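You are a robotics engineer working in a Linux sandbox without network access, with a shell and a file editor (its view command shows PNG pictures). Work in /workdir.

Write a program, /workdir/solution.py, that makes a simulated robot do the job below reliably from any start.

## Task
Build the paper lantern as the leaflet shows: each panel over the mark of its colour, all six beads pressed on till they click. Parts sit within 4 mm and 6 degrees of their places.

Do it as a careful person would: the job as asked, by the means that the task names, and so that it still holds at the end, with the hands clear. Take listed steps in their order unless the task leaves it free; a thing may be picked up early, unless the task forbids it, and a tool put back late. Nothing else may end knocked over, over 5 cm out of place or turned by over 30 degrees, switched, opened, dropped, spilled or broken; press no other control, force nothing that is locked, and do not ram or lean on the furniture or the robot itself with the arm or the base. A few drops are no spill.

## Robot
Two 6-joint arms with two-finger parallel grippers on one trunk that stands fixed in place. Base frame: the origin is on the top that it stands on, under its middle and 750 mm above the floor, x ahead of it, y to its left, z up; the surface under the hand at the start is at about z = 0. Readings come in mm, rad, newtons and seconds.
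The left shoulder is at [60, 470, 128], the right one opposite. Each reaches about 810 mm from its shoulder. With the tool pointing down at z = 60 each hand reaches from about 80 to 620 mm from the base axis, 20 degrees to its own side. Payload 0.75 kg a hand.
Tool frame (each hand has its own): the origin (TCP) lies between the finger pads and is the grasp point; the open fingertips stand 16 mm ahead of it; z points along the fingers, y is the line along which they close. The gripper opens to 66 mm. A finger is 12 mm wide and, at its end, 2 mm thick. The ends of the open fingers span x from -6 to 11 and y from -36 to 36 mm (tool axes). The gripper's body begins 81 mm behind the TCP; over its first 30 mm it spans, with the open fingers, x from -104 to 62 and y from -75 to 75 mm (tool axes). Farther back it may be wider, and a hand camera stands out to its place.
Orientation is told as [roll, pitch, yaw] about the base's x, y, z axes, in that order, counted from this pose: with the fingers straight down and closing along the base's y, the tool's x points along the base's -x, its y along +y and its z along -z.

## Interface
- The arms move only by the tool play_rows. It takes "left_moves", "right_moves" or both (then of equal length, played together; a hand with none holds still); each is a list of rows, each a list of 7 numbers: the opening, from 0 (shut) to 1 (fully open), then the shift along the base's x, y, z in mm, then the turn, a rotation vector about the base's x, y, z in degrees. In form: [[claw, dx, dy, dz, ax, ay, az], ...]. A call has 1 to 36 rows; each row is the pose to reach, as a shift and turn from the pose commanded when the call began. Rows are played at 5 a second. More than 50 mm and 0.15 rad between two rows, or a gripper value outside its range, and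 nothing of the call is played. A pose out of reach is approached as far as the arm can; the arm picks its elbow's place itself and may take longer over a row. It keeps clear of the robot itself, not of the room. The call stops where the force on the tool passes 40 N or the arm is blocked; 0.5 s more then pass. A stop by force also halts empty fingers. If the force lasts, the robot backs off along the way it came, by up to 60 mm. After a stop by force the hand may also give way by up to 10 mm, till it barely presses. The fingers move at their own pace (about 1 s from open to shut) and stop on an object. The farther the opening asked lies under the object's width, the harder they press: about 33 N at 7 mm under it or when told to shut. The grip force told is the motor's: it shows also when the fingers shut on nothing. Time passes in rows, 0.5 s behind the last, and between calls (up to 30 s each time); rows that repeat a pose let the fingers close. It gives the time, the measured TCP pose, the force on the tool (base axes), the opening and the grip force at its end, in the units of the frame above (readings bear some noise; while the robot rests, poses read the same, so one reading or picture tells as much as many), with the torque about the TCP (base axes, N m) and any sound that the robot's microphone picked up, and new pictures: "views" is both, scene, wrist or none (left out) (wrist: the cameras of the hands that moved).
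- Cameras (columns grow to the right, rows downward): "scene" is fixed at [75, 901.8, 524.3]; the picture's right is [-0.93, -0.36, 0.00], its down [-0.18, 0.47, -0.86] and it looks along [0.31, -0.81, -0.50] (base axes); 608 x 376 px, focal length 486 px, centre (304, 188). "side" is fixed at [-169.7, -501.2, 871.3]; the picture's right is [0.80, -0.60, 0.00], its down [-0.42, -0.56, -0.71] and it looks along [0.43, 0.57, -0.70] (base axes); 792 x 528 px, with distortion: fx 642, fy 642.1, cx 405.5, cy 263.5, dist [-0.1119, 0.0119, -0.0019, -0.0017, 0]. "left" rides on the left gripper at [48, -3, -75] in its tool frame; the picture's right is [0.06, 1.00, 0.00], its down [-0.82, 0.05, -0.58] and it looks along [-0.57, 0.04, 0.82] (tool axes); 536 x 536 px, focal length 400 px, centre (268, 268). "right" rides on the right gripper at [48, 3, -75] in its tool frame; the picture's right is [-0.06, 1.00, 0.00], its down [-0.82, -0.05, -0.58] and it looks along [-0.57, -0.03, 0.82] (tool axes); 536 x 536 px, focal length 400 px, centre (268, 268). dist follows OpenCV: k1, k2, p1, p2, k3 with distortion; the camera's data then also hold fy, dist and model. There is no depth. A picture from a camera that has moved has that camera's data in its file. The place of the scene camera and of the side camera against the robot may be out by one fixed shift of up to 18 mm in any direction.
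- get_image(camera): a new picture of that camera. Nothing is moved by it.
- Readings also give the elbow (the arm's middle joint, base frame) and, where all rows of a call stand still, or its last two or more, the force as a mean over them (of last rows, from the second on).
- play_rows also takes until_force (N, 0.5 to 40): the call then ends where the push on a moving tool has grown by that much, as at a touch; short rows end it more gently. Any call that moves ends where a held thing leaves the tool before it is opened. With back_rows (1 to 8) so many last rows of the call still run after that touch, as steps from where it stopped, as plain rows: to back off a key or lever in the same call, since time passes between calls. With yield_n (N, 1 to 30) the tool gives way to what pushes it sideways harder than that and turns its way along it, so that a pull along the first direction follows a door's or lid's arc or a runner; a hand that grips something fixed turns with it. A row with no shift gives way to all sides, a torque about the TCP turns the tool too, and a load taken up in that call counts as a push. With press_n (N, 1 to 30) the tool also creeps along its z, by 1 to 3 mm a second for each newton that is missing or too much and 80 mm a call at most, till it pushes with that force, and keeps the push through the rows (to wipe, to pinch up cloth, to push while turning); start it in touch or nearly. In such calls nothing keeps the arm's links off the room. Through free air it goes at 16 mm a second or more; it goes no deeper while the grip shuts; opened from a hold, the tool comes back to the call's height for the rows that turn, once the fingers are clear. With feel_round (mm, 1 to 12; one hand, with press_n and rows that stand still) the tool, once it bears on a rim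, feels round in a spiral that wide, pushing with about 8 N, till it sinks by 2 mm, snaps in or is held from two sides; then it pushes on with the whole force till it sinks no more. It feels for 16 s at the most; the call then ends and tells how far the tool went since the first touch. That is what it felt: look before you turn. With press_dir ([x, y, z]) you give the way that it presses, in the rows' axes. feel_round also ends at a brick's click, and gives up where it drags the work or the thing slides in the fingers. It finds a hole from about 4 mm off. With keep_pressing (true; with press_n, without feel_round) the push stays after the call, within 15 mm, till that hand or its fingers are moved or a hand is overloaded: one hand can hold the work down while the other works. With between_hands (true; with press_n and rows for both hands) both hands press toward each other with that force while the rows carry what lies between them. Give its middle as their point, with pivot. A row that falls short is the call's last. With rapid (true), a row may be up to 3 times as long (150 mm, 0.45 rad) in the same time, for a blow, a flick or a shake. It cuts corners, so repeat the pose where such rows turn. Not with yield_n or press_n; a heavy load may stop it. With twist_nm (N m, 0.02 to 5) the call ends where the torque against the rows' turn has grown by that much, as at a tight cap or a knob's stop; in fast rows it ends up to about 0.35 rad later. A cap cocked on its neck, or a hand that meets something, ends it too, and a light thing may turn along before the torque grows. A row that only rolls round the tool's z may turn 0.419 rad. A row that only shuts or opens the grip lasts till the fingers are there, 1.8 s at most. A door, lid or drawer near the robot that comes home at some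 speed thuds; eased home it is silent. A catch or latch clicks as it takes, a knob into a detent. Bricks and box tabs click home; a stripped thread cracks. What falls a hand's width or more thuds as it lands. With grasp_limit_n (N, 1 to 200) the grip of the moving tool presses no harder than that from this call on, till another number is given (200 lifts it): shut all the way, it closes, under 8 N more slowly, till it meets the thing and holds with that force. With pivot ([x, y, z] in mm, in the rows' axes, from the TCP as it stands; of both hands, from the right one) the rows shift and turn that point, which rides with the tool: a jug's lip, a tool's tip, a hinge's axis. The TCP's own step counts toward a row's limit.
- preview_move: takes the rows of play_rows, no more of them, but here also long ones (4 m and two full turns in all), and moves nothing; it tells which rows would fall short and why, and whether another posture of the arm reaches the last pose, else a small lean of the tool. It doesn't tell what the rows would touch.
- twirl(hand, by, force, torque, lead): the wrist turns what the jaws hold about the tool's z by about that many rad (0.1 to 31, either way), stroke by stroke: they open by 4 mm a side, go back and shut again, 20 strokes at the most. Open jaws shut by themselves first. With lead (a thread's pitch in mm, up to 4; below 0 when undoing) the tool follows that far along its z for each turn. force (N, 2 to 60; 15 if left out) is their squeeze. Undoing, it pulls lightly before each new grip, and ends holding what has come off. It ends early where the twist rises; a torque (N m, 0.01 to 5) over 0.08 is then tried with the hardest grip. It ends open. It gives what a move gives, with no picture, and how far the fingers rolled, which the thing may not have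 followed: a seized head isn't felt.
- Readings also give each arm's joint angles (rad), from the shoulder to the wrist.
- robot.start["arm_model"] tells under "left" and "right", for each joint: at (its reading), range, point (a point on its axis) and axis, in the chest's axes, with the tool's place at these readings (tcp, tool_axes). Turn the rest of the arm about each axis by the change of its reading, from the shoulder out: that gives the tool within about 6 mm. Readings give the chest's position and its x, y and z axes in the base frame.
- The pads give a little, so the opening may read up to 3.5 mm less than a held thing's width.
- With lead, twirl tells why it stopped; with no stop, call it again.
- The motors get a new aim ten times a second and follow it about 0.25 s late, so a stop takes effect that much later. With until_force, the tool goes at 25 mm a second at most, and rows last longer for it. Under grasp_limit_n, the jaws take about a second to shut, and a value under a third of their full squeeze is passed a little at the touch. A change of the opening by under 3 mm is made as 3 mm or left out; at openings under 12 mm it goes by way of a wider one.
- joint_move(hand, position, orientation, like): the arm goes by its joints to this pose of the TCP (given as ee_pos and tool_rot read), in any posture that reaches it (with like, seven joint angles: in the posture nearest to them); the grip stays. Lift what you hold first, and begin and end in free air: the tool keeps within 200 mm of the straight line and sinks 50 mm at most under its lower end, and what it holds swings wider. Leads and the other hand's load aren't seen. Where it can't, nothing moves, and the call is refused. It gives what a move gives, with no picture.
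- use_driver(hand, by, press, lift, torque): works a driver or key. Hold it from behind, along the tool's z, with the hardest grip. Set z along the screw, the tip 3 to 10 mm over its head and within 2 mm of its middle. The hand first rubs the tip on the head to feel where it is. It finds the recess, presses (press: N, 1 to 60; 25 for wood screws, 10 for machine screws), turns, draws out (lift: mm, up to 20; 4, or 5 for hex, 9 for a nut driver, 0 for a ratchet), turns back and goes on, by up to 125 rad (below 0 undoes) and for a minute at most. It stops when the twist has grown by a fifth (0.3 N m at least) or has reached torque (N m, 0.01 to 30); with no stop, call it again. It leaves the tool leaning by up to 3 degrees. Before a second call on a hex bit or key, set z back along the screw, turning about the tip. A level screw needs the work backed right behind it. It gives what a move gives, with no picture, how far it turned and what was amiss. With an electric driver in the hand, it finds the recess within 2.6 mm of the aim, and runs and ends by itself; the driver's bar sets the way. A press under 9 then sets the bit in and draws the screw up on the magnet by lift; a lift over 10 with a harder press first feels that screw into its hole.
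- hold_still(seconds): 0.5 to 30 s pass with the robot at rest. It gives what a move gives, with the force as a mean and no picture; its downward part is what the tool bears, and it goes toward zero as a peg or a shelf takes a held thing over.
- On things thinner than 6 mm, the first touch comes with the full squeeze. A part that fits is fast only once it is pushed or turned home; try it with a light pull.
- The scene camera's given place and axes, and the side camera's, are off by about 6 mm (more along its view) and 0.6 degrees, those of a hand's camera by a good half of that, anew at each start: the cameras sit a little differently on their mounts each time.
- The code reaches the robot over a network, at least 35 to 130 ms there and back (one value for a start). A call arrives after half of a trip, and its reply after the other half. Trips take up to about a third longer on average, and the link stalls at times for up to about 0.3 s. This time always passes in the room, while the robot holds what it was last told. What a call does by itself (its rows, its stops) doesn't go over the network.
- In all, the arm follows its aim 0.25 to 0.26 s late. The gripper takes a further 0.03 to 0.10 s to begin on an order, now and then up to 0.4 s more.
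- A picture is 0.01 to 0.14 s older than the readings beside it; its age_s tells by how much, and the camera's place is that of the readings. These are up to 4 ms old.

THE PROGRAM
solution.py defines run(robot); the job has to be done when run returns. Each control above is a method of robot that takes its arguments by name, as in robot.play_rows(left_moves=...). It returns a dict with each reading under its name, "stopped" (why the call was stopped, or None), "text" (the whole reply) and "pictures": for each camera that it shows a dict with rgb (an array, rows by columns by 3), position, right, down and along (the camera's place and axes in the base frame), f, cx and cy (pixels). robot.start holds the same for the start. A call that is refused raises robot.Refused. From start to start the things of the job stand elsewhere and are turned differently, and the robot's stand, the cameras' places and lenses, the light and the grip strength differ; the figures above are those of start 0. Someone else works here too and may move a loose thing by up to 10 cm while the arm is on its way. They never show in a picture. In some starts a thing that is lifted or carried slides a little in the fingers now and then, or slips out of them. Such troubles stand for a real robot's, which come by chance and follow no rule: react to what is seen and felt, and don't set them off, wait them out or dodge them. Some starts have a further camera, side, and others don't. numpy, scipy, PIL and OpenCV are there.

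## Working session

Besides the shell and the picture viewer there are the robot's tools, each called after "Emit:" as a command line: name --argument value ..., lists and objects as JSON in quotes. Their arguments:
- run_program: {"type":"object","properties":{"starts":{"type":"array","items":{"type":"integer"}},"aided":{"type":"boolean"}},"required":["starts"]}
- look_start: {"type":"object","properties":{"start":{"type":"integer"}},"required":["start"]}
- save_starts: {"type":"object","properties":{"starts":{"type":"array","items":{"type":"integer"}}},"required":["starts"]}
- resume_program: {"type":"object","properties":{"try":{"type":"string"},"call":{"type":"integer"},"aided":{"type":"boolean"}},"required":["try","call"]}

Start 0 reads:
time: 0.0
left_ee_pos: [285.8, 306.4, 350.7]
left_tool_rot: [0.01, 0.014, -0.002]
left_ft_force: [1.6, 0.6, -1.2]
left_torque: [-0.07, 0.01, -0.01]
left_opening: 66.0
left_grasp_force: 0.0
left_joint angles: [0.627, -0.176, 0.0, 1.347, 0.0, 1.988, 0.625]
left_elbow: [65.1, 466.0, 433.9]
right_ee_pos: [395.0, -470.6, 202.2]
right_tool_rot: [-0.002, 0.019, -0.007]
right_ft_force: [-0.1, 0.2, 0.0]
right_torque: [-0.02, 0.0, -0.04]
right_opening: 66.0
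right_grasp_force: 0.1
right_joint angles: [-0.002, -0.065, 0.0, 1.733, -0.002, 1.492, 0.005]
right_elbow: [100.2, -470.1, 430.9]
chest position: [-0.1, 0.0, 128.1]
chest axes: [[1.0, 0.0, 0.0], [0.0, 1.0, 0.0], [0.0, 0.0, 1.0]]
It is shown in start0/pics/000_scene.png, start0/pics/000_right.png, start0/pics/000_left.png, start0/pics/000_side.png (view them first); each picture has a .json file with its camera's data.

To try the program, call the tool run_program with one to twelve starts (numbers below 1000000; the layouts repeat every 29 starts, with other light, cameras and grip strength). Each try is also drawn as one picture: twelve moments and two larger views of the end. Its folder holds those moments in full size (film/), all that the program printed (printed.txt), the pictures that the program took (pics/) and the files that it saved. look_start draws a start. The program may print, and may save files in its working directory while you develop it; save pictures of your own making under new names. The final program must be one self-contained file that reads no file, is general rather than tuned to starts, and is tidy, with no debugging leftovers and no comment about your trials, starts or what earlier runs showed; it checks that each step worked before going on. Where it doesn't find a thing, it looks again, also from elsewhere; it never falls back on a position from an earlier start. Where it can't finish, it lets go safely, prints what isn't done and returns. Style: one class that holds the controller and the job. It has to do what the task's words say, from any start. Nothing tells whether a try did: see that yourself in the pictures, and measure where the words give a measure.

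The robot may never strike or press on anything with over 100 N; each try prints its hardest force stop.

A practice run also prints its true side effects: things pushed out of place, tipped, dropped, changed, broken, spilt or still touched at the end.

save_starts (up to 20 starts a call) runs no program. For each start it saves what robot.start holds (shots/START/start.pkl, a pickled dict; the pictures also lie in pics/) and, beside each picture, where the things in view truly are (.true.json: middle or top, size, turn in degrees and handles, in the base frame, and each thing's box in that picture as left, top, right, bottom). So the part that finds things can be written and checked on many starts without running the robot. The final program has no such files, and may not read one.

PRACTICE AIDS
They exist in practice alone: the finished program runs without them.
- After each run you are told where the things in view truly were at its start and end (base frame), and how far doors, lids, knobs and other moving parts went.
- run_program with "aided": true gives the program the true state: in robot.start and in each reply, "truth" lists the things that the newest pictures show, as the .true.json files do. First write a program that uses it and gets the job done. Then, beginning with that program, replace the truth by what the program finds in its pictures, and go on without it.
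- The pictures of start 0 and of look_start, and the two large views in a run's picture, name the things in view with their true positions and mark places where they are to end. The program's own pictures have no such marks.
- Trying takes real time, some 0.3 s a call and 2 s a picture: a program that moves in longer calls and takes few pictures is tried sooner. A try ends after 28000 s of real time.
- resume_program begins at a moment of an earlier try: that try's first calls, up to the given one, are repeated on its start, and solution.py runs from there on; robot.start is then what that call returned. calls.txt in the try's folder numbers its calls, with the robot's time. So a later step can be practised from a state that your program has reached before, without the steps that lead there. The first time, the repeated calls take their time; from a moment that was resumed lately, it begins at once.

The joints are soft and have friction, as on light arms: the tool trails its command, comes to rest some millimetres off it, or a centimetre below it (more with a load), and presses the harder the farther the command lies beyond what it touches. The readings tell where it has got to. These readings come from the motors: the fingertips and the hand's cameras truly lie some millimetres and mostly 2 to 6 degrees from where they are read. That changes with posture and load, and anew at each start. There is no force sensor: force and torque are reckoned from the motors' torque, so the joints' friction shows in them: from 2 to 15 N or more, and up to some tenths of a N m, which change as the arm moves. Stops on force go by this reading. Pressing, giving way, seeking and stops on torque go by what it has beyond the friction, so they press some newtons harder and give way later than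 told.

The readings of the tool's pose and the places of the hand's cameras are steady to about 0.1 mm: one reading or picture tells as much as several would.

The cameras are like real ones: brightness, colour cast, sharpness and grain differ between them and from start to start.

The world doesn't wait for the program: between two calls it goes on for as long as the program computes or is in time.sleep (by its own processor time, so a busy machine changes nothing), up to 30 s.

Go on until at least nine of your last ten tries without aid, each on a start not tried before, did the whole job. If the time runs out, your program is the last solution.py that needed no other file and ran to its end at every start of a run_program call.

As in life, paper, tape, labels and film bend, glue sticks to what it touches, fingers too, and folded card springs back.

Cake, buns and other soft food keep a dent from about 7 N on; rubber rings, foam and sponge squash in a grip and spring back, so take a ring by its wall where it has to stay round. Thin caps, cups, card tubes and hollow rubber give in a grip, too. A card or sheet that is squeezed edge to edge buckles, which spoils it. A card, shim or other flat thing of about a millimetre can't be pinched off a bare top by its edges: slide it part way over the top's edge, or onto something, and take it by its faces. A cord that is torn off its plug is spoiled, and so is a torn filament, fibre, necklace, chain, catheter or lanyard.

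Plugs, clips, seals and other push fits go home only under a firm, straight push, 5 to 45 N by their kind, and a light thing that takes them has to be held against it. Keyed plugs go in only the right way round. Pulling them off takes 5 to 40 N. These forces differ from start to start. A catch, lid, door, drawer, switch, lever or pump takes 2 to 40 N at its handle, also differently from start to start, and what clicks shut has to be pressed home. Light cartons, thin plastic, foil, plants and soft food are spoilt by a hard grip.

```bash
cd /workdir; ls -laR . | head -50; cat start0/pics/*.json; nproc; free -g; python3 -c "import cv2, scipy, numpy; print(cv2.__version__, scipy.__version__, numpy.__version__)"
```

```text
.:
total 16
drwxr-xr-x  4 agent agent 4096 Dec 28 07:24 .
drwxr-xr-x 22 root  root  4096 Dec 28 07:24 ..
drwxr-xr-x  2 agent agent 4096 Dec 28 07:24 pics
drwxr-xr-x  3 agent agent 4096 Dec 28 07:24 start0

./pics:
total 8
drwxr-xr-x 2 agent agent 4096 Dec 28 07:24 .
drwxr-xr-x 4 agent agent 4096 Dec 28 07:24 ..

./start0:
total 12
drwxr-xr-x 3 agent agent 4096 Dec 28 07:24 .
drwxr-xr-x 4 agent agent 4096 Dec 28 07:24 ..
drwxr-xr-x 2 agent agent 4096 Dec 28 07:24 pics

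./start0/pics:
total 1964
drwxr-xr-x 2 agent agent   4096 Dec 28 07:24 .
drwxr-xr-x 3 agent agent   4096 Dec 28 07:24 ..
-rw-r--r-- 1 agent agent    195 Jan  1  1970 000_left.json
-rw-r--r-- 1 agent agent 449352 Jan  1  1970 000_left.png
-rw-r--r-- 1 agent agent    197 Jan  1  1970 000_right.json
-rw-r--r-- 1 agent agent 396818 Jan  1  1970 000_right.png
-rw-r--r-- 1 agent agent    193 Jan  1  1970 000_scene.json
-rw-r--r-- 1 agent agent 401216 Jan  1  1970 000_scene.png
-rw-r--r-- 1 agent agent    276 Jan  1  1970 000_side.json
-rw-r--r-- 1 agent agent 736498 Jan  1  1970 000_side.png
{"position": [238.9, 303.5, 425.5], "right": [-0.0581, 0.9982, 0.0103], "down": [0.8245, 0.0422, 0.5643], "along": [0.5629, 0.0413, -0.8255], "f": 400.1, "cx": 268.0, "cy": 268.0, "age_s": 0.091}{"position": [347.8, -467.4, 277.1], "right": [0.0669, 0.9978, -0.0036], "down": [0.827, -0.0535, 0.5597], "along": [0.5583, -0.0405, -0.8287], "f": 400.1, "cx": 268.0, "cy": 268.0, "age_s": 0.088}{"position": [75.0, 901.8, 524.3], "right": [-0.9322, -0.362, 0.0], "down": [-0.182, 0.4687, -0.8644], "along": [0.3129, -0.8058, -0.5028], "f": 485.9, "cx": 304.0, "cy": 188.0, "age_s": 0.096}{"position": [-169.7, -501.2, 871.3], "right": [0.8014, -0.5981, 0.0], "down": [-0.4194, -0.562, -0.7129], "along": [0.4264, 0.5713, -0.7012], "f": 642.0, "cx": 405.5, "cy": 263.5, "fy": 642.1, "dist": [-0.1119, 0.0119, -0.0019, -0.0017, 0], "model": "radial", "age_s": 0.087}2
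               total        used        free      shared  buff/cache   available
Mem:               3           0           3           0           0           3
Swap:              0           0           0
4.12.0 1.16.1 2.3.5
```

View /workdir/start0/pics/000_scene.png

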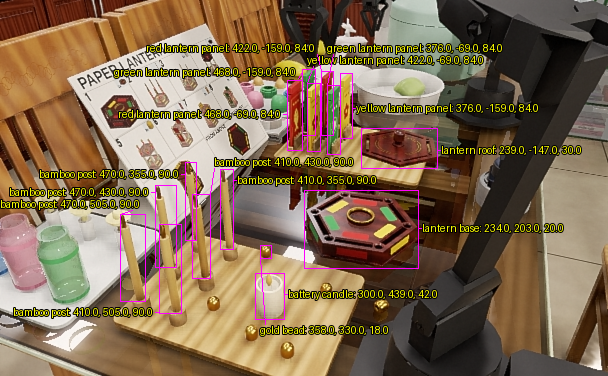

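View /workdir/start0/pics/000_right.png

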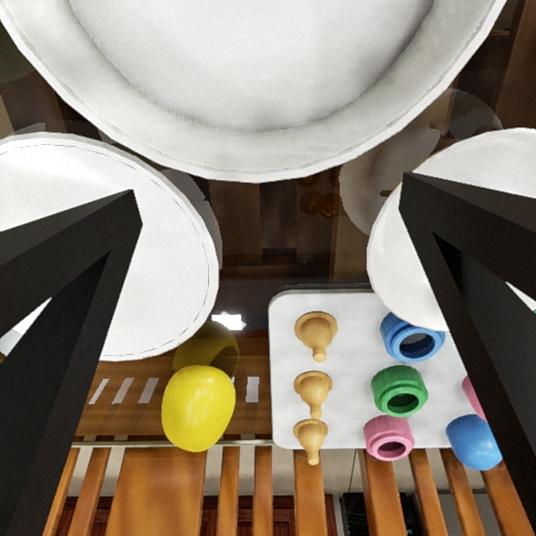

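View /workdir/start0/pics/000_left.png

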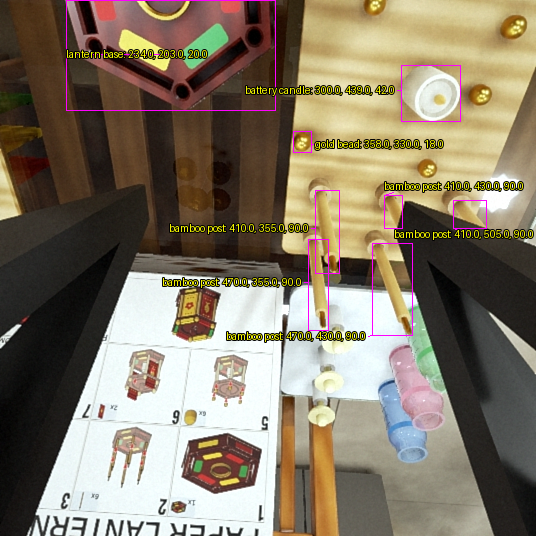

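View /workdir/start0/pics/000_side.png

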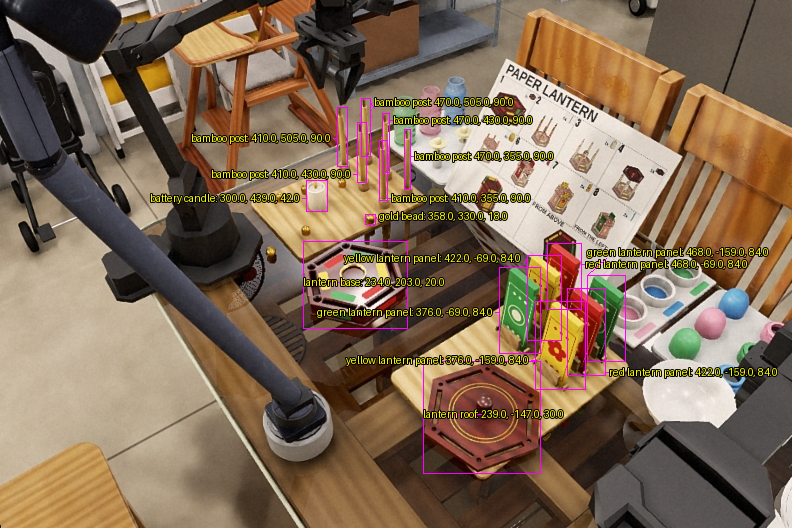

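Emit:
save_starts --starts '[0,1,2,3,4,5,6,7,8,9,10,11,12,13,14,15,16,17,18,19]'

```text
shots/0: start.pkl, pics/000_scene.true.json, pics/000_right.true.json, pics/000_left.true.json, pics/000_side.true.json
shots/1: start.pkl, pics/000_scene.true.json, pics/000_right.true.json, pics/000_left.true.json, pics/000_side.true.json
shots/2: start.pkl, pics/000_scene.true.json, pics/000_right.true.json, pics/000_left.true.json, pics/000_side.true.json
shots/3: start.pkl, pics/000_scene.true.json, pics/000_right.true.json, pics/000_left.true.json, pics/000_side.true.json
shots/4: start.pkl, pics/000_scene.true.json, pics/000_right.true.json, pics/000_left.true.json, pics/000_side.true.json
shots/5: start.pkl, pics/000_scene.true.json, pics/000_right.true.json, pics/000_left.true.json, pics/000_side.true.json
shots/6: start.pkl, pics/000_scene.true.json, pics/000_right.true.json, pics/000_left.true.json, pics/000_side.true.json
shots/7: start.pkl, pics/000_scene.true.json, pics/000_right.true.json, pics/000_left.true.json, pics/000_side.true.json
shots/8: start.pkl, pics/000_scene.true.json, pics/000_right.true.json, pics/000_left.true.json, pics/000_side.true.json
shots/9: start.pkl, pics/000_scene.true.json, pics/000_right.true.json, pics/000_left.true.json, pics/000_side.true.json
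shots/10: start.pkl, pics/000_scene.true.json, pics/000_right.true.json, pics/000_left.true.json, pics/000_side.true.json
shots/11: start.pkl, pics/000_scene.true.json, pics/000_right.true.json, pics/000_left.true.json, pics/000_side.true.json
shots/12: start.pkl, pics/000_scene.true.json, pics/000_right.true.json, pics/000_left.true.json, pics/000_side.true.json
shots/13: start.pkl, pics/000_scene.true.json, pics/000_right.true.json, pics/000_left.true.json, pics/000_side.true.json
shots/14: start.pkl, pics/000_scene.true.json, pics/000_right.true.json, pics/000_left.true.json, pics/000_side.true.json
shots/15: start.pkl, pics/000_scene.true.json, pics/000_right.true.json, pics/000_left.true.json, pics/000_side.true.json
shots/16: start.pkl, pics/000_scene.true.json, pics/000_right.true.json, pics/000_left.true.json, pics/000_side.true.json
shots/17: start.pkl, pics/000_scene.true.json, pics/000_right.true.json, pics/000_left.true.json, pics/000_side.true.json
shots/18: start.pkl, pics/000_scene.true.json, pics/000_right.true.json, pics/000_left.true.json, pics/000_side.true.json
shots/19: start.pkl, pics/000_scene.true.json, pics/000_right.true.json, pics/000_left.true.json, pics/000_side.true.json
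```

Emit:
save_starts --starts '[20,21,22,23,24,25,26,27,28,29,30,31,58]'

```text
shots/20: start.pkl, pics/000_scene.true.json, pics/000_right.true.json, pics/000_left.true.json, pics/000_side.true.json
shots/21: start.pkl, pics/000_scene.true.json, pics/000_right.true.json, pics/000_left.true.json, pics/000_side.true.json
shots/22: start.pkl, pics/000_scene.true.json, pics/000_right.true.json, pics/000_left.true.json, pics/000_side.true.json
shots/23: start.pkl, pics/000_scene.true.json, pics/000_right.true.json, pics/000_left.true.json, pics/000_side.true.json
shots/24: start.pkl, pics/000_scene.true.json, pics/000_right.true.json, pics/000_left.true.json, pics/000_side.true.json
shots/25: start.pkl, pics/000_scene.true.json, pics/000_right.true.json, pics/000_left.true.json, pics/000_side.true.json
shots/26: start.pkl, pics/000_scene.true.json, pics/000_right.true.json, pics/000_left.true.json, pics/000_side.true.json
shots/27: start.pkl, pics/000_scene.true.json, pics/000_right.true.json, pics/000_left.true.json, pics/000_side.true.json
shots/28: start.pkl, pics/000_scene.true.json, pics/000_right.true.json, pics/000_left.true.json, pics/000_side.true.json
shots/29: start.pkl, pics/000_scene.true.json, pics/000_right.true.json, pics/000_left.true.json, pics/000_side.true.json
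shots/30: start.pkl, pics/000_scene.true.json, pics/000_right.true.json, pics/000_left.true.json, pics/000_side.true.json
shots/31: start.pkl, pics/000_scene.true.json, pics/000_right.true.json, pics/000_left.true.json, pics/000_side.true.json
shots/58: start.pkl, pics/000_scene.true.json, pics/000_right.true.json, pics/000_left.true.json, pics/000_side.true.json
```

```bash
cd /workdir; ls shots/0 shots/0/pics; cat shots/0/pics/000_scene.true.json; echo; python3 -c "
import pickle
d=pickle.load(open('shots/0/start.pkl','rb'))
for k,v in d.items():
    if k!='pictures': print(k, repr(v))
for k,v in d['pictures'].items(): print(k, {a:(b if a!='rgb' else b.shape) for a,b in v.items()})
"
```

```text
shots/0:
pics
start.pkl

shots/0/pics:
000_left.json
000_left.png
000_left.true.json
000_right.json
000_right.png
000_right.true.json
000_scene.json
000_scene.png
000_scene.true.json
000_side.json
000_side.png
000_side.true.json
{"time_s": 0.0, "things": [{"name": "lantern base", "centre": [234.0, 203.0, 20.0], "size": [204.0, 177.0, 40.0], "yaw": -173.0, "tilt": 0, "foot_top_z": [0.0, 40.0], "box": [304, 190, 418, 268]}, {"name": "bamboo post", "centre": [470.0, 505.0, 90.0], "size": [12.0, 12.0, 164.0], "yaw": -90.0, "tilt": 0, "foot_top_z": [8.0, 172.0], "box": [120, 214, 145, 301]}, {"name": "bamboo post", "centre": [470.0, 430.0, 90.0], "size": [12.0, 12.0, 164.0], "yaw": -90.0, "tilt": 0, "foot_top_z": [8.0, 172.0], "box": [155, 185, 176, 267]}, {"name": "bamboo post", "centre": [470.0, 355.0, 90.0], "size": [12.0, 12.0, 164.0], "yaw": -90.0, "tilt": 0, "foot_top_z": [8.0, 172.0], "box": [185, 162, 196, 240]}, {"name": "bamboo post", "centre": [410.0, 505.0, 90.0], "size": [12.0, 12.0, 164.0], "yaw": -90.0, "tilt": 0, "foot_top_z": [8.0, 172.0], "box": [159, 224, 181, 313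]}, {"name": "bamboo post", "centre": [410.0, 430.0, 90.0], "size": [12.0, 12.0, 164.0], "yaw": -90.0, "tilt": 0, "foot_top_z": [8.0, 172.0], "box": [192, 194, 210, 278]}, {"name": "bamboo post", "centre": [410.0, 355.0, 90.0], "size": [12.0, 12.0, 164.0], "yaw": -90.0, "tilt": 0, "foot_top_z": [8.0, 172.0], "box": [220, 169, 233, 249]}, {"name": "battery candle", "centre": [300.0, 439.0, 42.0], "size": [38.0, 37.0, 68.0], "yaw": -79.0, "tilt": 0, "foot_top_z": [8.0, 76.0], "box": [255, 273, 284, 319]}, {"name": "lantern roof", "centre": [239.0, -147.0, 30.0], "size": [196.0, 170.0, 44.0], "yaw": 104.0, "tilt": 0, "foot_top_z": [8.0, 52.0], "box": [361, 128, 437, 168]}, {"name": "red lantern panel", "centre": [468.0, -69.0, 84.0], "size": [61.0, 12.0, 152.0], "yaw": -90.0, "tilt": 1, "foot_top_z": [8.0, 160.0], "box": [287, 80, 302, 150]}, {"name": "yellow lantern panel", "centre": [422.0, -69.0, 84.0], "size": [61.0, 12.0, 152.0], "yaw": -90.0, "tilt": 1, "foot_top_z": [8.0, 160.0], "box": [307, 83, 320, 151]}, {"name": "green lantern panel", "centre": [376.0, -69.0, 84.0], "size": [61.0, 12.0, 152.0], "yaw": -90.0, "tilt": 1, "foot_top_z": [8.0, 160.0], "box": [327, 85, 340, 154]}, {"name": "red lantern panel", "centre": [422.0, -159.0, 84.0], "size": [61.0, 12.0, 152.0], "yaw": -90.0, "tilt": 1, "foot_top_z": [8.0, 160.0], "box": [321, 71, 333, 135]}, {"name": "yellow lantern panel", "centre": [376.0, -159.0, 84.0], "size": [61.0, 12.0, 152.0], "yaw": -90.0, "tilt": 1, "foot_top_z": [8.0, 160.0], "box": [340, 73, 352, 138]}, {"name": "green lantern panel", "centre": [468.0, -159.0, 84.0], "size": [61.0, 12.0, 152.0], "yaw": -90.0, "tilt": 1, "foot_top_z": [8.0, 160.0], "box": [302, 69, 315, 135]}, {"name": "gold bead", "centre": [358.0, 330.0, 18.0], "size": [18.0, 18.0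, 19.0], "yaw": 153.0, "tilt": 0, "foot_top_z": [8.0, 27.0], "box": [260, 245, 271, 258]}]}
stopped None
text 'time: 0.0\nleft_ee_pos: [285.8, 306.4, 350.7]\nleft_tool_rot: [0.01, 0.014, -0.002]\nleft_ft_force: [1.6, 0.6, -1.2]\nleft_torque: [-0.07, 0.01, -0.01]\nleft_opening: 66.0\nleft_grasp_force: 0.0\nleft_joint angles: [0.627, -0.176, 0.0, 1.347, 0.0, 1.988, 0.625]\nleft_elbow: [65.1, 466.0, 433.9]\nright_ee_pos: [395.0, -470.6, 202.2]\nright_tool_rot: [-0.002, 0.019, -0.007]\nright_ft_force: [-0.1, 0.2, 0.0]\nright_torque: [-0.02, 0.0, -0.04]\nright_opening: 66.0\nright_grasp_force: 0.1\nright_joint angles: [-0.002, -0.065, 0.0, 1.733, -0.002, 1.492, 0.005]\nright_elbow: [100.2, -470.1, 430.9]\nchest position: [-0.1, 0.0, 128.1]\nchest axes: [[1.0, 0.0, 0.0], [0.0, 1.0, 0.0], [0.0, 0.0, 1.0]]'
time 0.0
left_ee_pos [285.8, 306.4, 350.7]
left_tool_rot [0.01, 0.014, -0.002]
left_ft_force [1.6, 0.6, -1.2]
left_torque [-0.07, 0.01, -0.01]
left_opening 66.0
left_grasp_force 0.0
left_joint angles [0.627, -0.176, 0.0, 1.347, 0.0, 1.988, 0.625]
left_elbow [65.1, 466.0, 433.9]
right_ee_pos [395.0, -470.6, 202.2]
right_tool_rot [-0.002, 0.019, -0.007]
right_ft_force [-0.1, 0.2, 0.0]
right_torque [-0.02, 0.0, -0.04]
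right_opening 66.0
right_grasp_force 0.1
right_joint angles [-0.002, -0.065, 0.0, 1.733, -0.002, 1.492, 0.005]
right_elbow [100.2, -470.1, 430.9]
chest position [-0.1, 0.0, 128.1]
chest axes [[1.0, 0.0, 0.0], [0.0, 1.0, 0.0], [0.0, 0.0, 1.0]]
arm_model {'left': {'at': [0.62727, -0.1761, 0.0, 1.34774, -0.00052, 1.98845, 0.625], 'range': [[-3.05433, 3.05433], [-1.81514, 1.22173], [0.0, 0.0], [0.03491, 3.10669], [-3.05433, 3.05433], [-1.8326, 2.19911], [-3.05433, 3.05433]], 'point': [[60.0, 470.0, -48.0], [60.0, 470.0, 0.0], [60.0, 470.0, 0.0], [64.9, 466.4, 305.8], [214.1, 358.3, 383.6], [288.7, 304.2, 422.4], [287.2, 305.4, 317.7]], 'axis': [[0.0, 0.0, -1.0], [0.5869, 0.8097, 0.0], [0.0, 0.0, 0.0], [0.5869, 0.8097, 0.0], [-0.746, 0.5407, -0.3886], [0.5867, 0.8098, 0.0005], [0.0147, -0.0113, 0.9998]], 'slides': [False, False, False, False, False, False, False], 'tcp': [285.9, 306.5, 222.7], 'tool_axes': [[-0.9999, 0.0011, 0.0139], [0.0012, 0.9999, 0.0113], [-0.0139, 0.0113, -0.9998]]}, 'right': {'at': [-0.00105, -0.06423, 0.0, 1.73311, -0.00087, 1.49226, 0.00489], 'range': [[-3.05433, 3.05433], [-1.81514, 1.22173], [0.0, 0.0], [0.03491, 3.10669], [-3.05433, 3.05433], [-1.8326, 2.19911], [-3.05433, 3.05433]], 'point': [[60.0, -470.0, -48.0], [60.0, -470.0, 0.0], [60.0, -470.0, 0.0], [100.2, -470.0, 303.2], [299.2, -470.2, 283.7], [398.7, -470.3, 273.9], [396.7, -470.4, 169.1]], 'axis': [[0.0, 0.0, 1.0], [0.001, 1.0, 0.0], [0.0, 0.0, 0.0], [0.001, 1.0, 0.0], [0.9952, -0.001, -0.0979], [0.0009, 1.0, -0.0009], [-0.0196, -0.0009, -0.9998]], 'slides': [False, False, False, False, False, False, False], 'tcp': [394.9, -470.5, 74.2], 'tool_axes': [[-0.9998, 0.0066, 0.0188], [0.0065, 1.0, -0.001], [-0.0188, -0.0009, -0.9998]]}}
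scene {'position': array([ 75. , 901.8, 524.3]), 'right': array([-0.9322, -0.362 ,  0.    ]), 'down': array([-0.182 ,  0.4687, -0.8644]), 'along': array([ 0.3129, -0.8058, -0.5028]), 'f': 485.9, 'cx': 304.0, 'cy': 188.0, 'age_s': 0.096, 'rgb': (376, 608, 3)}
right {'position': array([ 347.8, -467.4,  277.1]), 'right': array([ 0.0669,  0.9978, -0.0036]), 'down': array([ 0.827 , -0.0535,  0.5597]), 'along': array([ 0.5583, -0.0405, -0.8287]), 'f': 400.1, 'cx': 268.0, 'cy': 268.0, 'age_s': 0.088, 'rgb': (536, 536, 3)}
left {'position': array([238.9, 303.5, 425.5]), 'right': array([-0.0581,  0.9982,  0.0103]), 'down': array([0.8245, 0.0422, 0.5643]), 'along': array([ 0.5629,  0.0413, -0.8255]), 'f': 400.1, 'cx': 268.0, 'cy': 268.0, 'age_s': 0.091, 'rgb': (536, 536, 3)}
side {'position': array([-169.7, -501.2,  871.3]), 'right': array([ 0.8014, -0.5981,  0.    ]), 'down': array([-0.4194, -0.562 , -0.7129]), 'along': array([ 0.4264,  0.5713, -0.7012]), 'f': 642.0, 'cx': 405.5, 'cy': 263.5, 'fy': 642.1, 'dist': array([-0.1119,  0.0119, -0.0019, -0.0017,  0.    ]), 'model': 'radial', 'age_s': 0.087, 'rgb': (528, 792, 3)}
```

```bash
cd /workdir; cat > /tmp/lay.py <<'E'
import pickle, json, glob, numpy as np
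for s in list(range(32))+[58]:
    th={}
    for f in glob.glob(f'shots/{s}/pics/*.true.json'):
        for t in json.load(open(f))['things']:
            th[(t['name'],tuple(t['centre']))]=t
    d=pickle.load(open(f'shots/{s}/start.pkl','rb'))
    print('==',s, list(d['pictures']), d['left_ee_pos'], d['right_ee_pos'], d['chest position'], d['arm_model']['left']['point'][1], d['arm_model']['right']['point'][1], 'scene', d['pictures']['scene']['position'], d['pictures']['scene']['rgb'].shape, 'side', d['pictures'].get('side',{}).get('position'), d['pictures']['left']['f'], d['pictures']['left']['rgb'].shape)
    names=sorted(set(k[0] for k in th))
    for n in names:
        print('   ',n, [(tuple(int(x) for x in k[1]), int(t['yaw'])) for k,t in sorted(th.items()) if k[0]==n], [t['size'] for k,t in th.items() if k[0]==n][0])
E
python3 /tmp/lay.py | head -150
```

```text
== 0 ['scene', 'right', 'left', 'side'] [285.8, 306.4, 350.7] [395.0, -470.6, 202.2] [-0.1, 0.0, 128.1] [60.0, 470.0, 0.0] [60.0, -470.0, 0.0] scene [ 75.  901.8 524.3] (376, 608, 3) side [-169.7 -501.2  871.3] 400.1 (536, 536, 3)
    bamboo post [((410, 355, 90), -90), ((410, 430, 90), -90), ((410, 505, 90), -90), ((470, 355, 90), -90), ((470, 430, 90), -90), ((470, 505, 90), -90)] [12.0, 12.0, 164.0]
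    battery candle [((300, 439, 42), -79)] [38.0, 37.0, 68.0]
    gold bead [((358, 330, 18), 153)] [18.0, 18.0, 19.0]
    green lantern panel [((376, -69, 84), -90), ((468, -159, 84), -90)] [61.0, 12.0, 152.0]
    lantern base [((234, 203, 20), -173)] [204.0, 177.0, 40.0]
    lantern roof [((239, -147, 30), 104)] [196.0, 170.0, 44.0]
    red lantern panel [((422, -159, 84), -90), ((468, -69, 84), -90)] [61.0, 12.0, 152.0]
    yellow lantern panel [((376, -159, 84), -90), ((422, -69, 84), -90)] [61.0, 12.0, 152.0]
== 1 ['scene', 'right', 'left', 'side'] [356.9, 406.8, 314.4] [394.6, -470.4, 202.1] [0.1, -0.1, 127.9] [60.0, 470.0, 0.0] [60.0, -470.0, 0.0] scene [-84.5 985.4 376.1] (376, 608, 3) side [-202.6 -623.9  756. ] 400.1 (536, 536, 3)
    bamboo post [((410, 355, 90), -90), ((410, 430, 90), -90), ((410, 505, 90), -90), ((470, 355, 90), -90), ((470, 430, 90), -90), ((470, 505, 90), -90)] [12.0, 12.0, 164.0]
    battery candle [((333, 561, 37), -122)] [38.0, 37.0, 68.0]
    gold bead [((248, 447, 18), -172)] [18.0, 18.0, 19.0]
    green lantern panel [((387, -68, 84), -95), ((471, -166, 84), -95)] [61.0, 12.0, 152.0]
    lantern base [((231, 127, 20), 178)] [204.0, 177.0, 40.0]
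    lantern roof [((191, -90, 30), 175)] [196.0, 170.0, 44.0]
    red lantern panel [((425, -162, 84), -95), ((478, -76, 84), -95)] [61.0, 12.0, 152.0]
    yellow lantern panel [((379, -158, 84), -95), ((432, -72, 84), -95)] [61.0, 12.0, 152.0]
== 2 ['scene', 'right', 'left', 'side'] [287.6, 305.1, 339.5] [395.2, -469.5, 202.8] [0.1, -0.0, 128.1] [60.0, 470.0, 0.0] [60.0, -470.0, 0.0] scene [136.8 959.4 323.8] (376, 608, 3) side [-120.  -624.1  750.7] 400.1 (536, 536, 3)
    bamboo post [((410, 305, 90), -90), ((410, 380, 90), -90), ((410, 455, 90), -90), ((470, 305, 90), -90), ((470, 380, 90), -90), ((470, 455, 90), -90)] [12.0, 12.0, 164.0]
    battery candle [((215, 424, 42), 81)] [38.0, 37.0, 68.0]
    gold bead [((272, 344, 18), -105)] [18.0, 18.0, 19.0]
    green lantern panel [((377, -115, 84), -87), ((475, -200, 84), -87)] [61.0, 12.0, 152.0]
    lantern base [((285, 129, 20), -83)] [204.0, 177.0, 40.0]
    lantern roof [((184, -151, 30), -151)] [196.0, 170.0, 44.0]
    red lantern panel [((429, -202, 84), -87), ((469, -110, 84), -87)] [61.0, 12.0, 152.0]
    yellow lantern panel [((383, -205, 84), -87), ((423, -113, 84), -87)] [61.0, 12.0, 152.0]
== 3 ['scene', 'right', 'left', 'side'] [260.2, 358.6, 321.9] [394.3, -470.0, 201.8] [-0.1, -0.1, 128.0] [60.0, 470.0, 0.0] [60.0, -470.0, 0.0] scene [110.1 989.9 414.1] (376, 608, 3) side [ -52.8 -463.8  953.3] 400.1 (536, 536, 3)
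    bamboo post [((410, 355, 90), -90), ((410, 430, 90), -90), ((410, 505, 90), -90), ((470, 355, 90), -90), ((470, 430, 90), -90), ((470, 505, 90), -90)] [12.0, 12.0, 164.0]
    battery candle [((193, 343, 42), 91)] [38.0, 37.0, 68.0]
    gold bead [((348, 391, 18), 128)] [18.0, 18.0, 19.0]
    green lantern panel [((392, -41, 84), -91), ((483, -132, 84), -91)] [61.0, 12.0, 152.0]
    lantern base [((267, 190, 20), 92)] [204.0, 177.0, 40.0]
    lantern roof [((268, -157, 30), 97)] [196.0, 170.0, 44.0]
    red lantern panel [((437, -131, 84), -91), ((484, -42, 84), -91)] [61.0, 12.0, 152.0]
    yellow lantern panel [((391, -131, 84), -91), ((438, -41, 84), -91)] [61.0, 12.0, 152.0]
== 4 ['scene', 'right', 'left', 'side'] [368.3, 457.6, 305.6] [394.7, -469.9, 202.1] [-0.1, -0.1, 127.8] [60.0, 470.0, 0.0] [60.0, -470.0, 0.0] scene [ -59.9 1258.   529.1] (376, 608, 3) side [-102.7 -619.5  858.3] 400.1 (536, 536, 3)
    bamboo post [((410, 305, 90), -90), ((410, 380, 90), -90), ((410, 455, 90), -90), ((470, 305, 90), -90), ((470, 380, 90), -90), ((470, 455, 90), -90)] [12.0, 12.0, 164.0]
    battery candle [((210, 282, 42), -98)] [38.0, 37.0, 68.0]
    gold bead [((362, 474, 18), -166)] [18.0, 18.0, 19.0]
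    green lantern panel [((377, -123, 84), -89), ((470, -212, 84), -89)] [61.0, 12.0, 152.0]
    lantern base [((221, 70, 20), 11)] [204.0, 177.0, 40.0]
    lantern roof [((253, -251, 30), 85)] [196.0, 170.0, 44.0]
    red lantern panel [((424, -212, 84), -89), ((469, -122, 84), -89)] [61.0, 12.0, 152.0]
    yellow lantern panel [((378, -213, 84), -89), ((423, -122, 84), -89)] [61.0, 12.0, 152.0]
== 5 ['scene', 'right', 'left', 'side'] [320.5, 479.6, 265.9] [394.8, -469.7, 201.9] [-0.1, 0.1, 128.0] [60.0, 470.0, 0.0] [60.0, -470.0, 0.0] scene [ -16.2 1304.   510.7] (376, 608, 3) side [-150.5 -435.   908.8] 400.1 (536, 536, 3)
    bamboo post [((408, 353, 90), -90), ((409, 428, 90), -90), ((409, 503, 90), -90), ((468, 353, 90), -90), ((469, 428, 90), -90), ((469, 503, 90), -90)] [12.0, 12.0, 164.0]
    battery candle [((201, 425, 42), -18)] [38.0, 37.0, 68.0]
    gold bead [((242, 502, 18), 59)] [18.0, 18.0, 19.0]
    green lantern panel [((371, -54, 84), -92), ((460, -146, 84), -92)] [61.0, 12.0, 152.0]
    lantern base [((293, 174, 20), -90)] [204.0, 177.0, 40.0]
    lantern roof [((226, -87, 30), -18)] [196.0, 170.0, 44.0]
    red lantern panel [((414, -145, 84), -92), ((463, -56, 84), -92)] [61.0, 12.0, 152.0]
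    yellow lantern panel [((368, -144, 84), -92), ((417, -55, 84), -92)] [61.0, 12.0, 152.0]
== 6 ['scene', 'right', 'left', 'side'] [282.6, 309.8, 354.3] [394.4, -468.8, 201.7] [-0.1, 0.0, 128.0] [60.0, 470.0, 0.0] [60.0, -470.0, 0.0] scene [ -65.1 1318.7  428.1] (376, 608, 3) side [ -91.7 -486.1  927.2] 400.1 (536, 536, 3)
    bamboo post [((410, 355, 90), -90), ((410, 430, 90), -90), ((410, 505, 90), -90), ((470, 355, 90), -90), ((470, 430, 90), -90), ((470, 505, 90), -90)] [12.0, 12.0, 164.0]
    battery candle [((194, 495, 42), 144)] [38.0, 37.0, 68.0]
    gold bead [((224, 563, 10), 130)] [18.0, 18.0, 19.0]
    green lantern panel [((371, -73, 84), -85), ((470, -155, 84), -85)] [61.0, 12.0, 152.0]
    lantern base [((230, 141, 20), -6)] [204.0, 177.0, 40.0]
    lantern roof [((204, -118, 30), 17)] [196.0, 170.0, 44.0]
    red lantern panel [((424, -159, 84), -85), ((462, -65, 84), -85)] [61.0, 12.0, 152.0]
    yellow lantern panel [((379, -163, 84), -85), ((417, -69, 84), -85)] [61.0, 12.0, 152.0]
== 7 ['scene', 'right', 'left', 'side'] [316.1, 442.3, 317.2] [394.8, -469.9, 202.4] [-0.0, -0.2, 127.9] [60.0, 470.0, 0.0] [60.0, -470.0, 0.0] scene [130.7 926.3 468. ] (376, 608, 3) side [-291.5 -562.9 1194.7] 400.1 (536, 536, 3)
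    bamboo post [((410, 305, 90), -90), ((410, 380, 90), -90), ((410, 455, 90), -90), ((470, 305, 90), -90), ((470, 380, 90), -90), ((470, 455, 90), -90)] [12.0, 12.0, 164.0]
    battery candle [((332, 347, 42), 4)] [38.0, 37.0, 68.0]
    gold bead [((286, 277, 18), 124)] [18.0, 18.0, 19.0]
    green lantern panel [((387, -111, 84), -92), ((475, -205, 84), -92)] [61.0, 12.0, 152.0]
    lantern base [((301, 127, 20), -90)] [204.0, 177.0, 40.0]
    lantern roof [((181, -183, 30), 179)] [196.0, 170.0, 44.0]
    red lantern panel [((429, -203, 84), -92), ((479, -115, 84), -92)] [61.0, 12.0, 152.0]
    yellow lantern panel [((383, -201, 84), -92), ((433, -113, 84), -92)] [61.0, 12.0, 152.0]
== 8 ['scene', 'right', 'left', 'side'] [295.0, 367.7, 302.9] [394.7, -469.4, 202.1] [0.1, 0.1, 128.0] [60.0, 470.0, 0.0] [60.0, -470.0, 0.0] scene [ 917.  1167.2  617.2] (376, 608, 3) side [-197.9  753.4 1233.2] 400.1 (536, 536, 3)
    bamboo post [((410, 355, 90), -90), ((410, 430, 90), -90), ((410, 505, 90), -90), ((470, 355, 90), -90), ((470, 430, 90), -90), ((470, 505, 90), -90)] [12.0, 12.0, 164.0]
    battery candle [((256, 355, 42), -167)] [38.0, 37.0, 68.0]
    gold bead [((316, 572, 9), -57)] [18.0, 18.0, 19.0]
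    green lantern panel [((383, -73, 84), -93), ((470, -167, 84), -93)] [61.0, 12.0, 152.0]
    lantern base [((280, 165, 20), -83)] [204.0, 177.0, 40.0]
    lantern roof [((181, -109, 30), 174)] [196.0, 170.0, 44.0]
    red lantern panel [((424, -165, 84), -93), ((474, -77, 84), -93)] [61.0, 12.0, 152.0]
    yellow lantern panel [((378, -163, 84), -93), ((428, -75, 84), -93)] [61.0, 12.0, 152.0]
== 9 ['scene', 'right', 'left', 'side'] [356.8, 437.4, 258.0] [394.6, -469.5, 202.4] [-0.2, 0.1, 128.0] [60.0, 470.0, 0.0] [60.0, -470.0, 0.0] scene [ -62.6 1244.1  568.5] (376, 608, 3) side [-210.3 -547.2  795.9] 400.1 (536, 536, 3)
    bamboo post [((410, 305, 90), -90), ((410, 380, 90), -90), ((410, 455, 90), -90), ((470, 305, 90), -90), ((470, 380, 90), -90), ((470, 455, 90), -90)] [12.0, 12.0, 164.0]
    battery candle [((287, 512, 37), 180)] [38.0, 37.0, 68.0]
    gold bead [((246, 374, 18), -25)] [18.0, 18.0, 19.0]
    green lantern panel [((386, -101, 84), -89), ((480, -189, 84), -89)] [61.0, 12.0, 152.0]
    lantern base [((297, 148, 20), -92)] [204.0, 177.0, 40.0]
    lantern roof [((256, -160, 30), -4)] [196.0, 170.0, 44.0]
    red lantern panel [((434, -190, 84), -89), ((478, -99, 84), -89)] [61.0, 12.0, 152.0]
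    yellow lantern panel [((388, -191, 84), -89), ((432, -100, 84), -89)] [61.0, 12.0, 152.0]
== 10 ['scene', 'right', 'left', 'side'] [310.8, 485.8, 252.5] [394.8, -469.9, 202.1] [0.0, -0.0, 128.0] [60.0, 470.0, 0.0] [60.0, -470.0, 0.0] scene [-74.7 858.5 498.6] (376, 608, 3) side [ -61.3 -471.3  945.1] 400.1 (536, 536, 3)
    bamboo post [((387, 350, 90), -93), ((391, 425, 90), -93), ((395, 500, 90), -93), ((447, 347, 90), -93), ((451, 421, 90), -93), ((455, 496, 90), -93)] [12.0, 12.0, 164.0]
    battery candle [((205, 386, 42), 167)] [38.0, 37.0, 68.0]
    gold bead [((241, 336, 18), 55)] [18.0, 18.0, 19.0]
    green lantern panel [((375, -70, 84), -87), ((472, -155, 84), -87)] [61.0, 12.0, 152.0]
    lantern base [((226, 150, 20), -106)] [204.0, 177.0, 40.0]
    lantern roof [((194, -119, 30), 106)] [196.0, 170.0, 44.0]
    red lantern panel [((426, -157, 84), -87), ((467, -65, 84), -87)] [61.0, 12.0, 152.0]
    yellow lantern panel [((380, -160, 84), -87), ((421, -68, 84), -87)] [61.0, 12.0, 152.0]
== 11 ['scene', 'right', 'left', 'side'] [343.0, 466.2, 250.5] [394.6, -469.2, 202.0] [0.1, 0.0, 128.0] [60.0, 470.0, 0.0] [60.0, -470.0, 0.0] scene [   1.2 1015.4  345.9] (376, 608, 3) side [-472.6 -745.4 1007. ] 400.1 (536, 536, 3)
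    bamboo post [((410, 355, 90), -90), ((410, 430, 90), -90), ((410, 505, 90), -90), ((470, 355, 90), -90), ((470, 430, 90), -90), ((470, 505, 90), -90)] [12.0, 12.0, 164.0]
    battery candle [((274, 492, 42), 176)] [38.0, 37.0, 68.0]
    gold bead [((373, 526, 18), 45)] [18.0, 18.0, 19.0]
    green lantern panel [((386, -46, 84), -87), ((482, -131, 84), -87)] [61.0, 12.0, 152.0]
    lantern base [((247, 142, 20), 177)] [204.0, 177.0, 40.0]
    lantern roof [((189, -114, 30), 5)] [196.0, 170.0, 44.0]
    red lantern panel [((436, -134, 84), -87), ((478, -41, 84), -87)] [61.0, 12.0, 152.0]
    yellow lantern panel [((390, -136, 84), -87), ((432, -44, 84), -87)] [61.0, 12.0, 152.0]
== 12 ['scene', 'right', 'left', 'side'] [310.7, 414.2, 339.7] [394.5, -469.0, 202.4] [0.0, -0.1, 128.1] [60.0, 470.0, 0.0] [60.0, -470.0, 0.0] scene [-71.9 864.  549.9] (376, 608, 3) side [-227.9 -589.   713.6] 400.1 (536, 536, 3)
    bamboo post [((410, 355, 90), -90), ((410, 430, 90), -90), ((410, 505, 90), -90), ((470, 355, 90), -90), ((470, 430, 90), -90), ((470, 505, 90), -90)] [12.0, 12.0, 164.0]
    battery candle [((290, 438, 42), -21)] [38.0, 37.0, 68.0]
    gold bead [((177, 513, 9), 95)] [18.0, 18.0, 19.0]
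    green lantern panel [((389, -62, 84), -88), ((484, -149, 84), -88)] [61.0, 12.0, 152.0]
    lantern base [((295, 192, 20), -88)] [204.0, 177.0, 40.0]
    lantern roof [((224, -154, 30), 170)] [196.0, 170.0, 44.0]
    red lantern panel [((438, -150, 84), -88), ((481, -59, 84), -88)] [61.0, 12.0, 152.0]
    yellow lantern panel [((392, -152, 84), -88), ((435, -60, 84), -88)] [61.0, 12.0, 152.0]
== 13 ['scene', 'right', 'left', 'side'] [369.1, 437.3, 314.8] [394.9, -469.7, 202.2] [-0.1, -0.1, 128.1] [60.0, 470.0, 0.0] [60.0, -470.0, 0.0] scene [-359.2 -595.9  549.3] (376, 608, 3) side [ -74.5  755.5 1243.9] 400.1 (536, 536, 3)
    bamboo post [((393, 355, 90), -93), ((396, 430, 90), -93), ((400, 505, 90), -93), ((453, 353, 90), -93), ((456, 427, 90), -93), ((460, 502, 90), -93)] [12.0, 12.0, 164.0]
    battery candle [((212, 535, 42), -62)] [38.0, 37.0, 68.0]
    gold bead [((219, 467, 18), 0)] [18.0, 18.0, 19.0]
    green lantern panel [((372, -63, 84), -84), ((473, -142, 84), -84)] [61.0, 12.0, 152.0]
    lantern base [((230, 166, 20), -175)] [204.0, 177.0, 40.0]
    lantern roof [((188, -90, 30), -175)] [196.0, 170.0, 44.0]
    red lantern panel [((428, -147, 84), -84), ((463, -52, 84), -84)] [61.0, 12.0, 152.0]
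    yellow lantern panel [((382, -152, 84), -84), ((417, -57, 84), -84)] [61.0, 12.0, 152.0]
== 14 ['scene', 'right', 'left', 'side'] [272.0, 318.9, 354.7] [394.7, -469.9, 202.2] [0.0, 0.0, 127.9] [60.0, 470.0, 0.0] [60.0, -470.0, 0.0] scene [209.5 953.5 520.9] (376, 608, 3) side [ -50.9 -467.9  941. ] 400.1 (536, 536, 3)
    bamboo post [((410, 355, 90), -90), ((410, 430, 90), -90), ((410, 505, 90), -90), ((470, 355, 90), -90), ((470, 430, 90), -90), ((470, 505, 90), -90)] [12.0, 12.0, 164.0]
    battery candle [((260, 502, 42), -111)] [38.0, 37.0, 68.0]
    gold bead [((213, 396, 18), -112)] [18.0, 18.0, 19.0]
    green lantern panel [((379, -46, 84), -92), ((468, -138, 84), -92)] [61.0, 12.0, 152.0]
    lantern base [((278, 168, 20), -73)] [204.0, 177.0, 40.0]
    lantern roof [((217, -110, 30), -80)] [196.0, 170.0, 44.0]
    red lantern panel [((422, -137, 84), -92), ((471, -48, 84), -92)] [61.0, 12.0, 152.0]
    yellow lantern panel [((377, -136, 84), -92), ((425, -47, 84), -92)] [61.0, 12.0, 152.0]
== 15 ['scene', 'right', 'left', 'side'] [349.6, 458.5, 329.2] [394.8, -470.3, 202.4] [0.1, 0.1, 128.0] [60.0, 470.0, 0.0] [60.0, -470.0, 0.0] scene [-132.8 1217.6  688.8] (376, 608, 3) side [-164.9 -510.9  859.8] 400.1 (536, 536, 3)
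    bamboo post [((410, 355, 90), -90), ((410, 430, 90), -90), ((410, 505, 90), -90), ((470, 355, 90), -90), ((470, 430, 90), -90), ((470, 505, 90), -90)] [12.0, 12.0, 164.0]
    battery candle [((206, 359, 42), -107)] [38.0, 37.0, 68.0]
    gold bead [((389, 563, 10), -31)] [18.0, 18.0, 19.0]
    green lantern panel [((382, -64, 84), -98), ((460, -166, 84), -98)] [61.0, 12.0, 152.0]
    lantern base [((273, 176, 20), -92)] [204.0, 177.0, 40.0]
    lantern roof [((231, -175, 30), 66)] [196.0, 170.0, 44.0]
    red lantern panel [((415, -160, 84), -98), ((473, -77, 84), -98)] [61.0, 12.0, 152.0]
    yellow lantern panel [((369, -154, 84), -98), ((427, -71, 84), -98)] [61.0, 12.0, 152.0]
== 16 ['scene', 'right', 'left', 'side'] [315.5, 365.4, 252.0] [394.7, -470.6, 202.3] [0.2, 0.0, 128.0] [60.0, 470.0, 0.0] [60.0, -470.0, 0.0] scene [-283.7 1226.2  557.3] (376, 608, 3) side [-166.   906.7 1144.6] 400.1 (536, 536, 3)
    bamboo post [((394, 338, 90), -92), ((396, 413, 90), -92), ((398, 488, 90), -92), ((454, 336, 90), -92), ((456, 411, 90), -92), ((458, 486, 90), -92)] [12.0, 12.0, 164.0]
    battery candle [((256, 463, 42), 17)] [38.0, 37.0, 68.0]
    gold bead [((262, 382, 18), -116)] [18.0, 18.0, 19.0]
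    green lantern panel [((391, -39, 84), -90), ((483, -129, 84), -90)] [61.0, 12.0, 152.0]
    lantern base [((279, 170, 20), -97)] [204.0, 177.0, 40.0]Traceback (most recent call last):
  File "/tmp/lay.py", line 11, in <module>
    print('   ',n, [(tuple(int(x) for x in k[1]), int(t['yaw'])) for k,t in sorted(th.items()) if k[0]==n], [t['size'] for k,t in th.items() if k[0]==n][0])
    ~~~~~^^^^^^^^^^^^^^^^^^^^^^^^^^^^^^^^^^^^^^^^^^^^^^^^^^^^^^^^^^^^^^^^^^^^^^^^^^^^^^^^^^^^^^^^^^^^^^^^^^^^^^^^^^^^^^^^^^^^^^^^^^^^^^^^^^^^^^^^^^^^^^^^^^^
BrokenPipeError: [Errno 32] Broken pipe
```

```bash
cd /workdir; mkdir -p v; python3 -c "
import cv2, numpy as np
for nm,rng in (('a',range(0,12)),('b',range(12,24)),('c',range(24,32))):
    ims=[cv2.resize(cv2.imread(f'shots/{s}/pics/000_scene.png'),(608,376)) for s in rng]
    while len(ims)%3: ims.append(np.zeros_like(ims[0]))
    cv2.imwrite(f'v/scene_{nm}.png',np.vstack([np.hstack(ims[i:i+3]) for i in range(0,len(ims),3)]))
"
```

```text
(no output)
```

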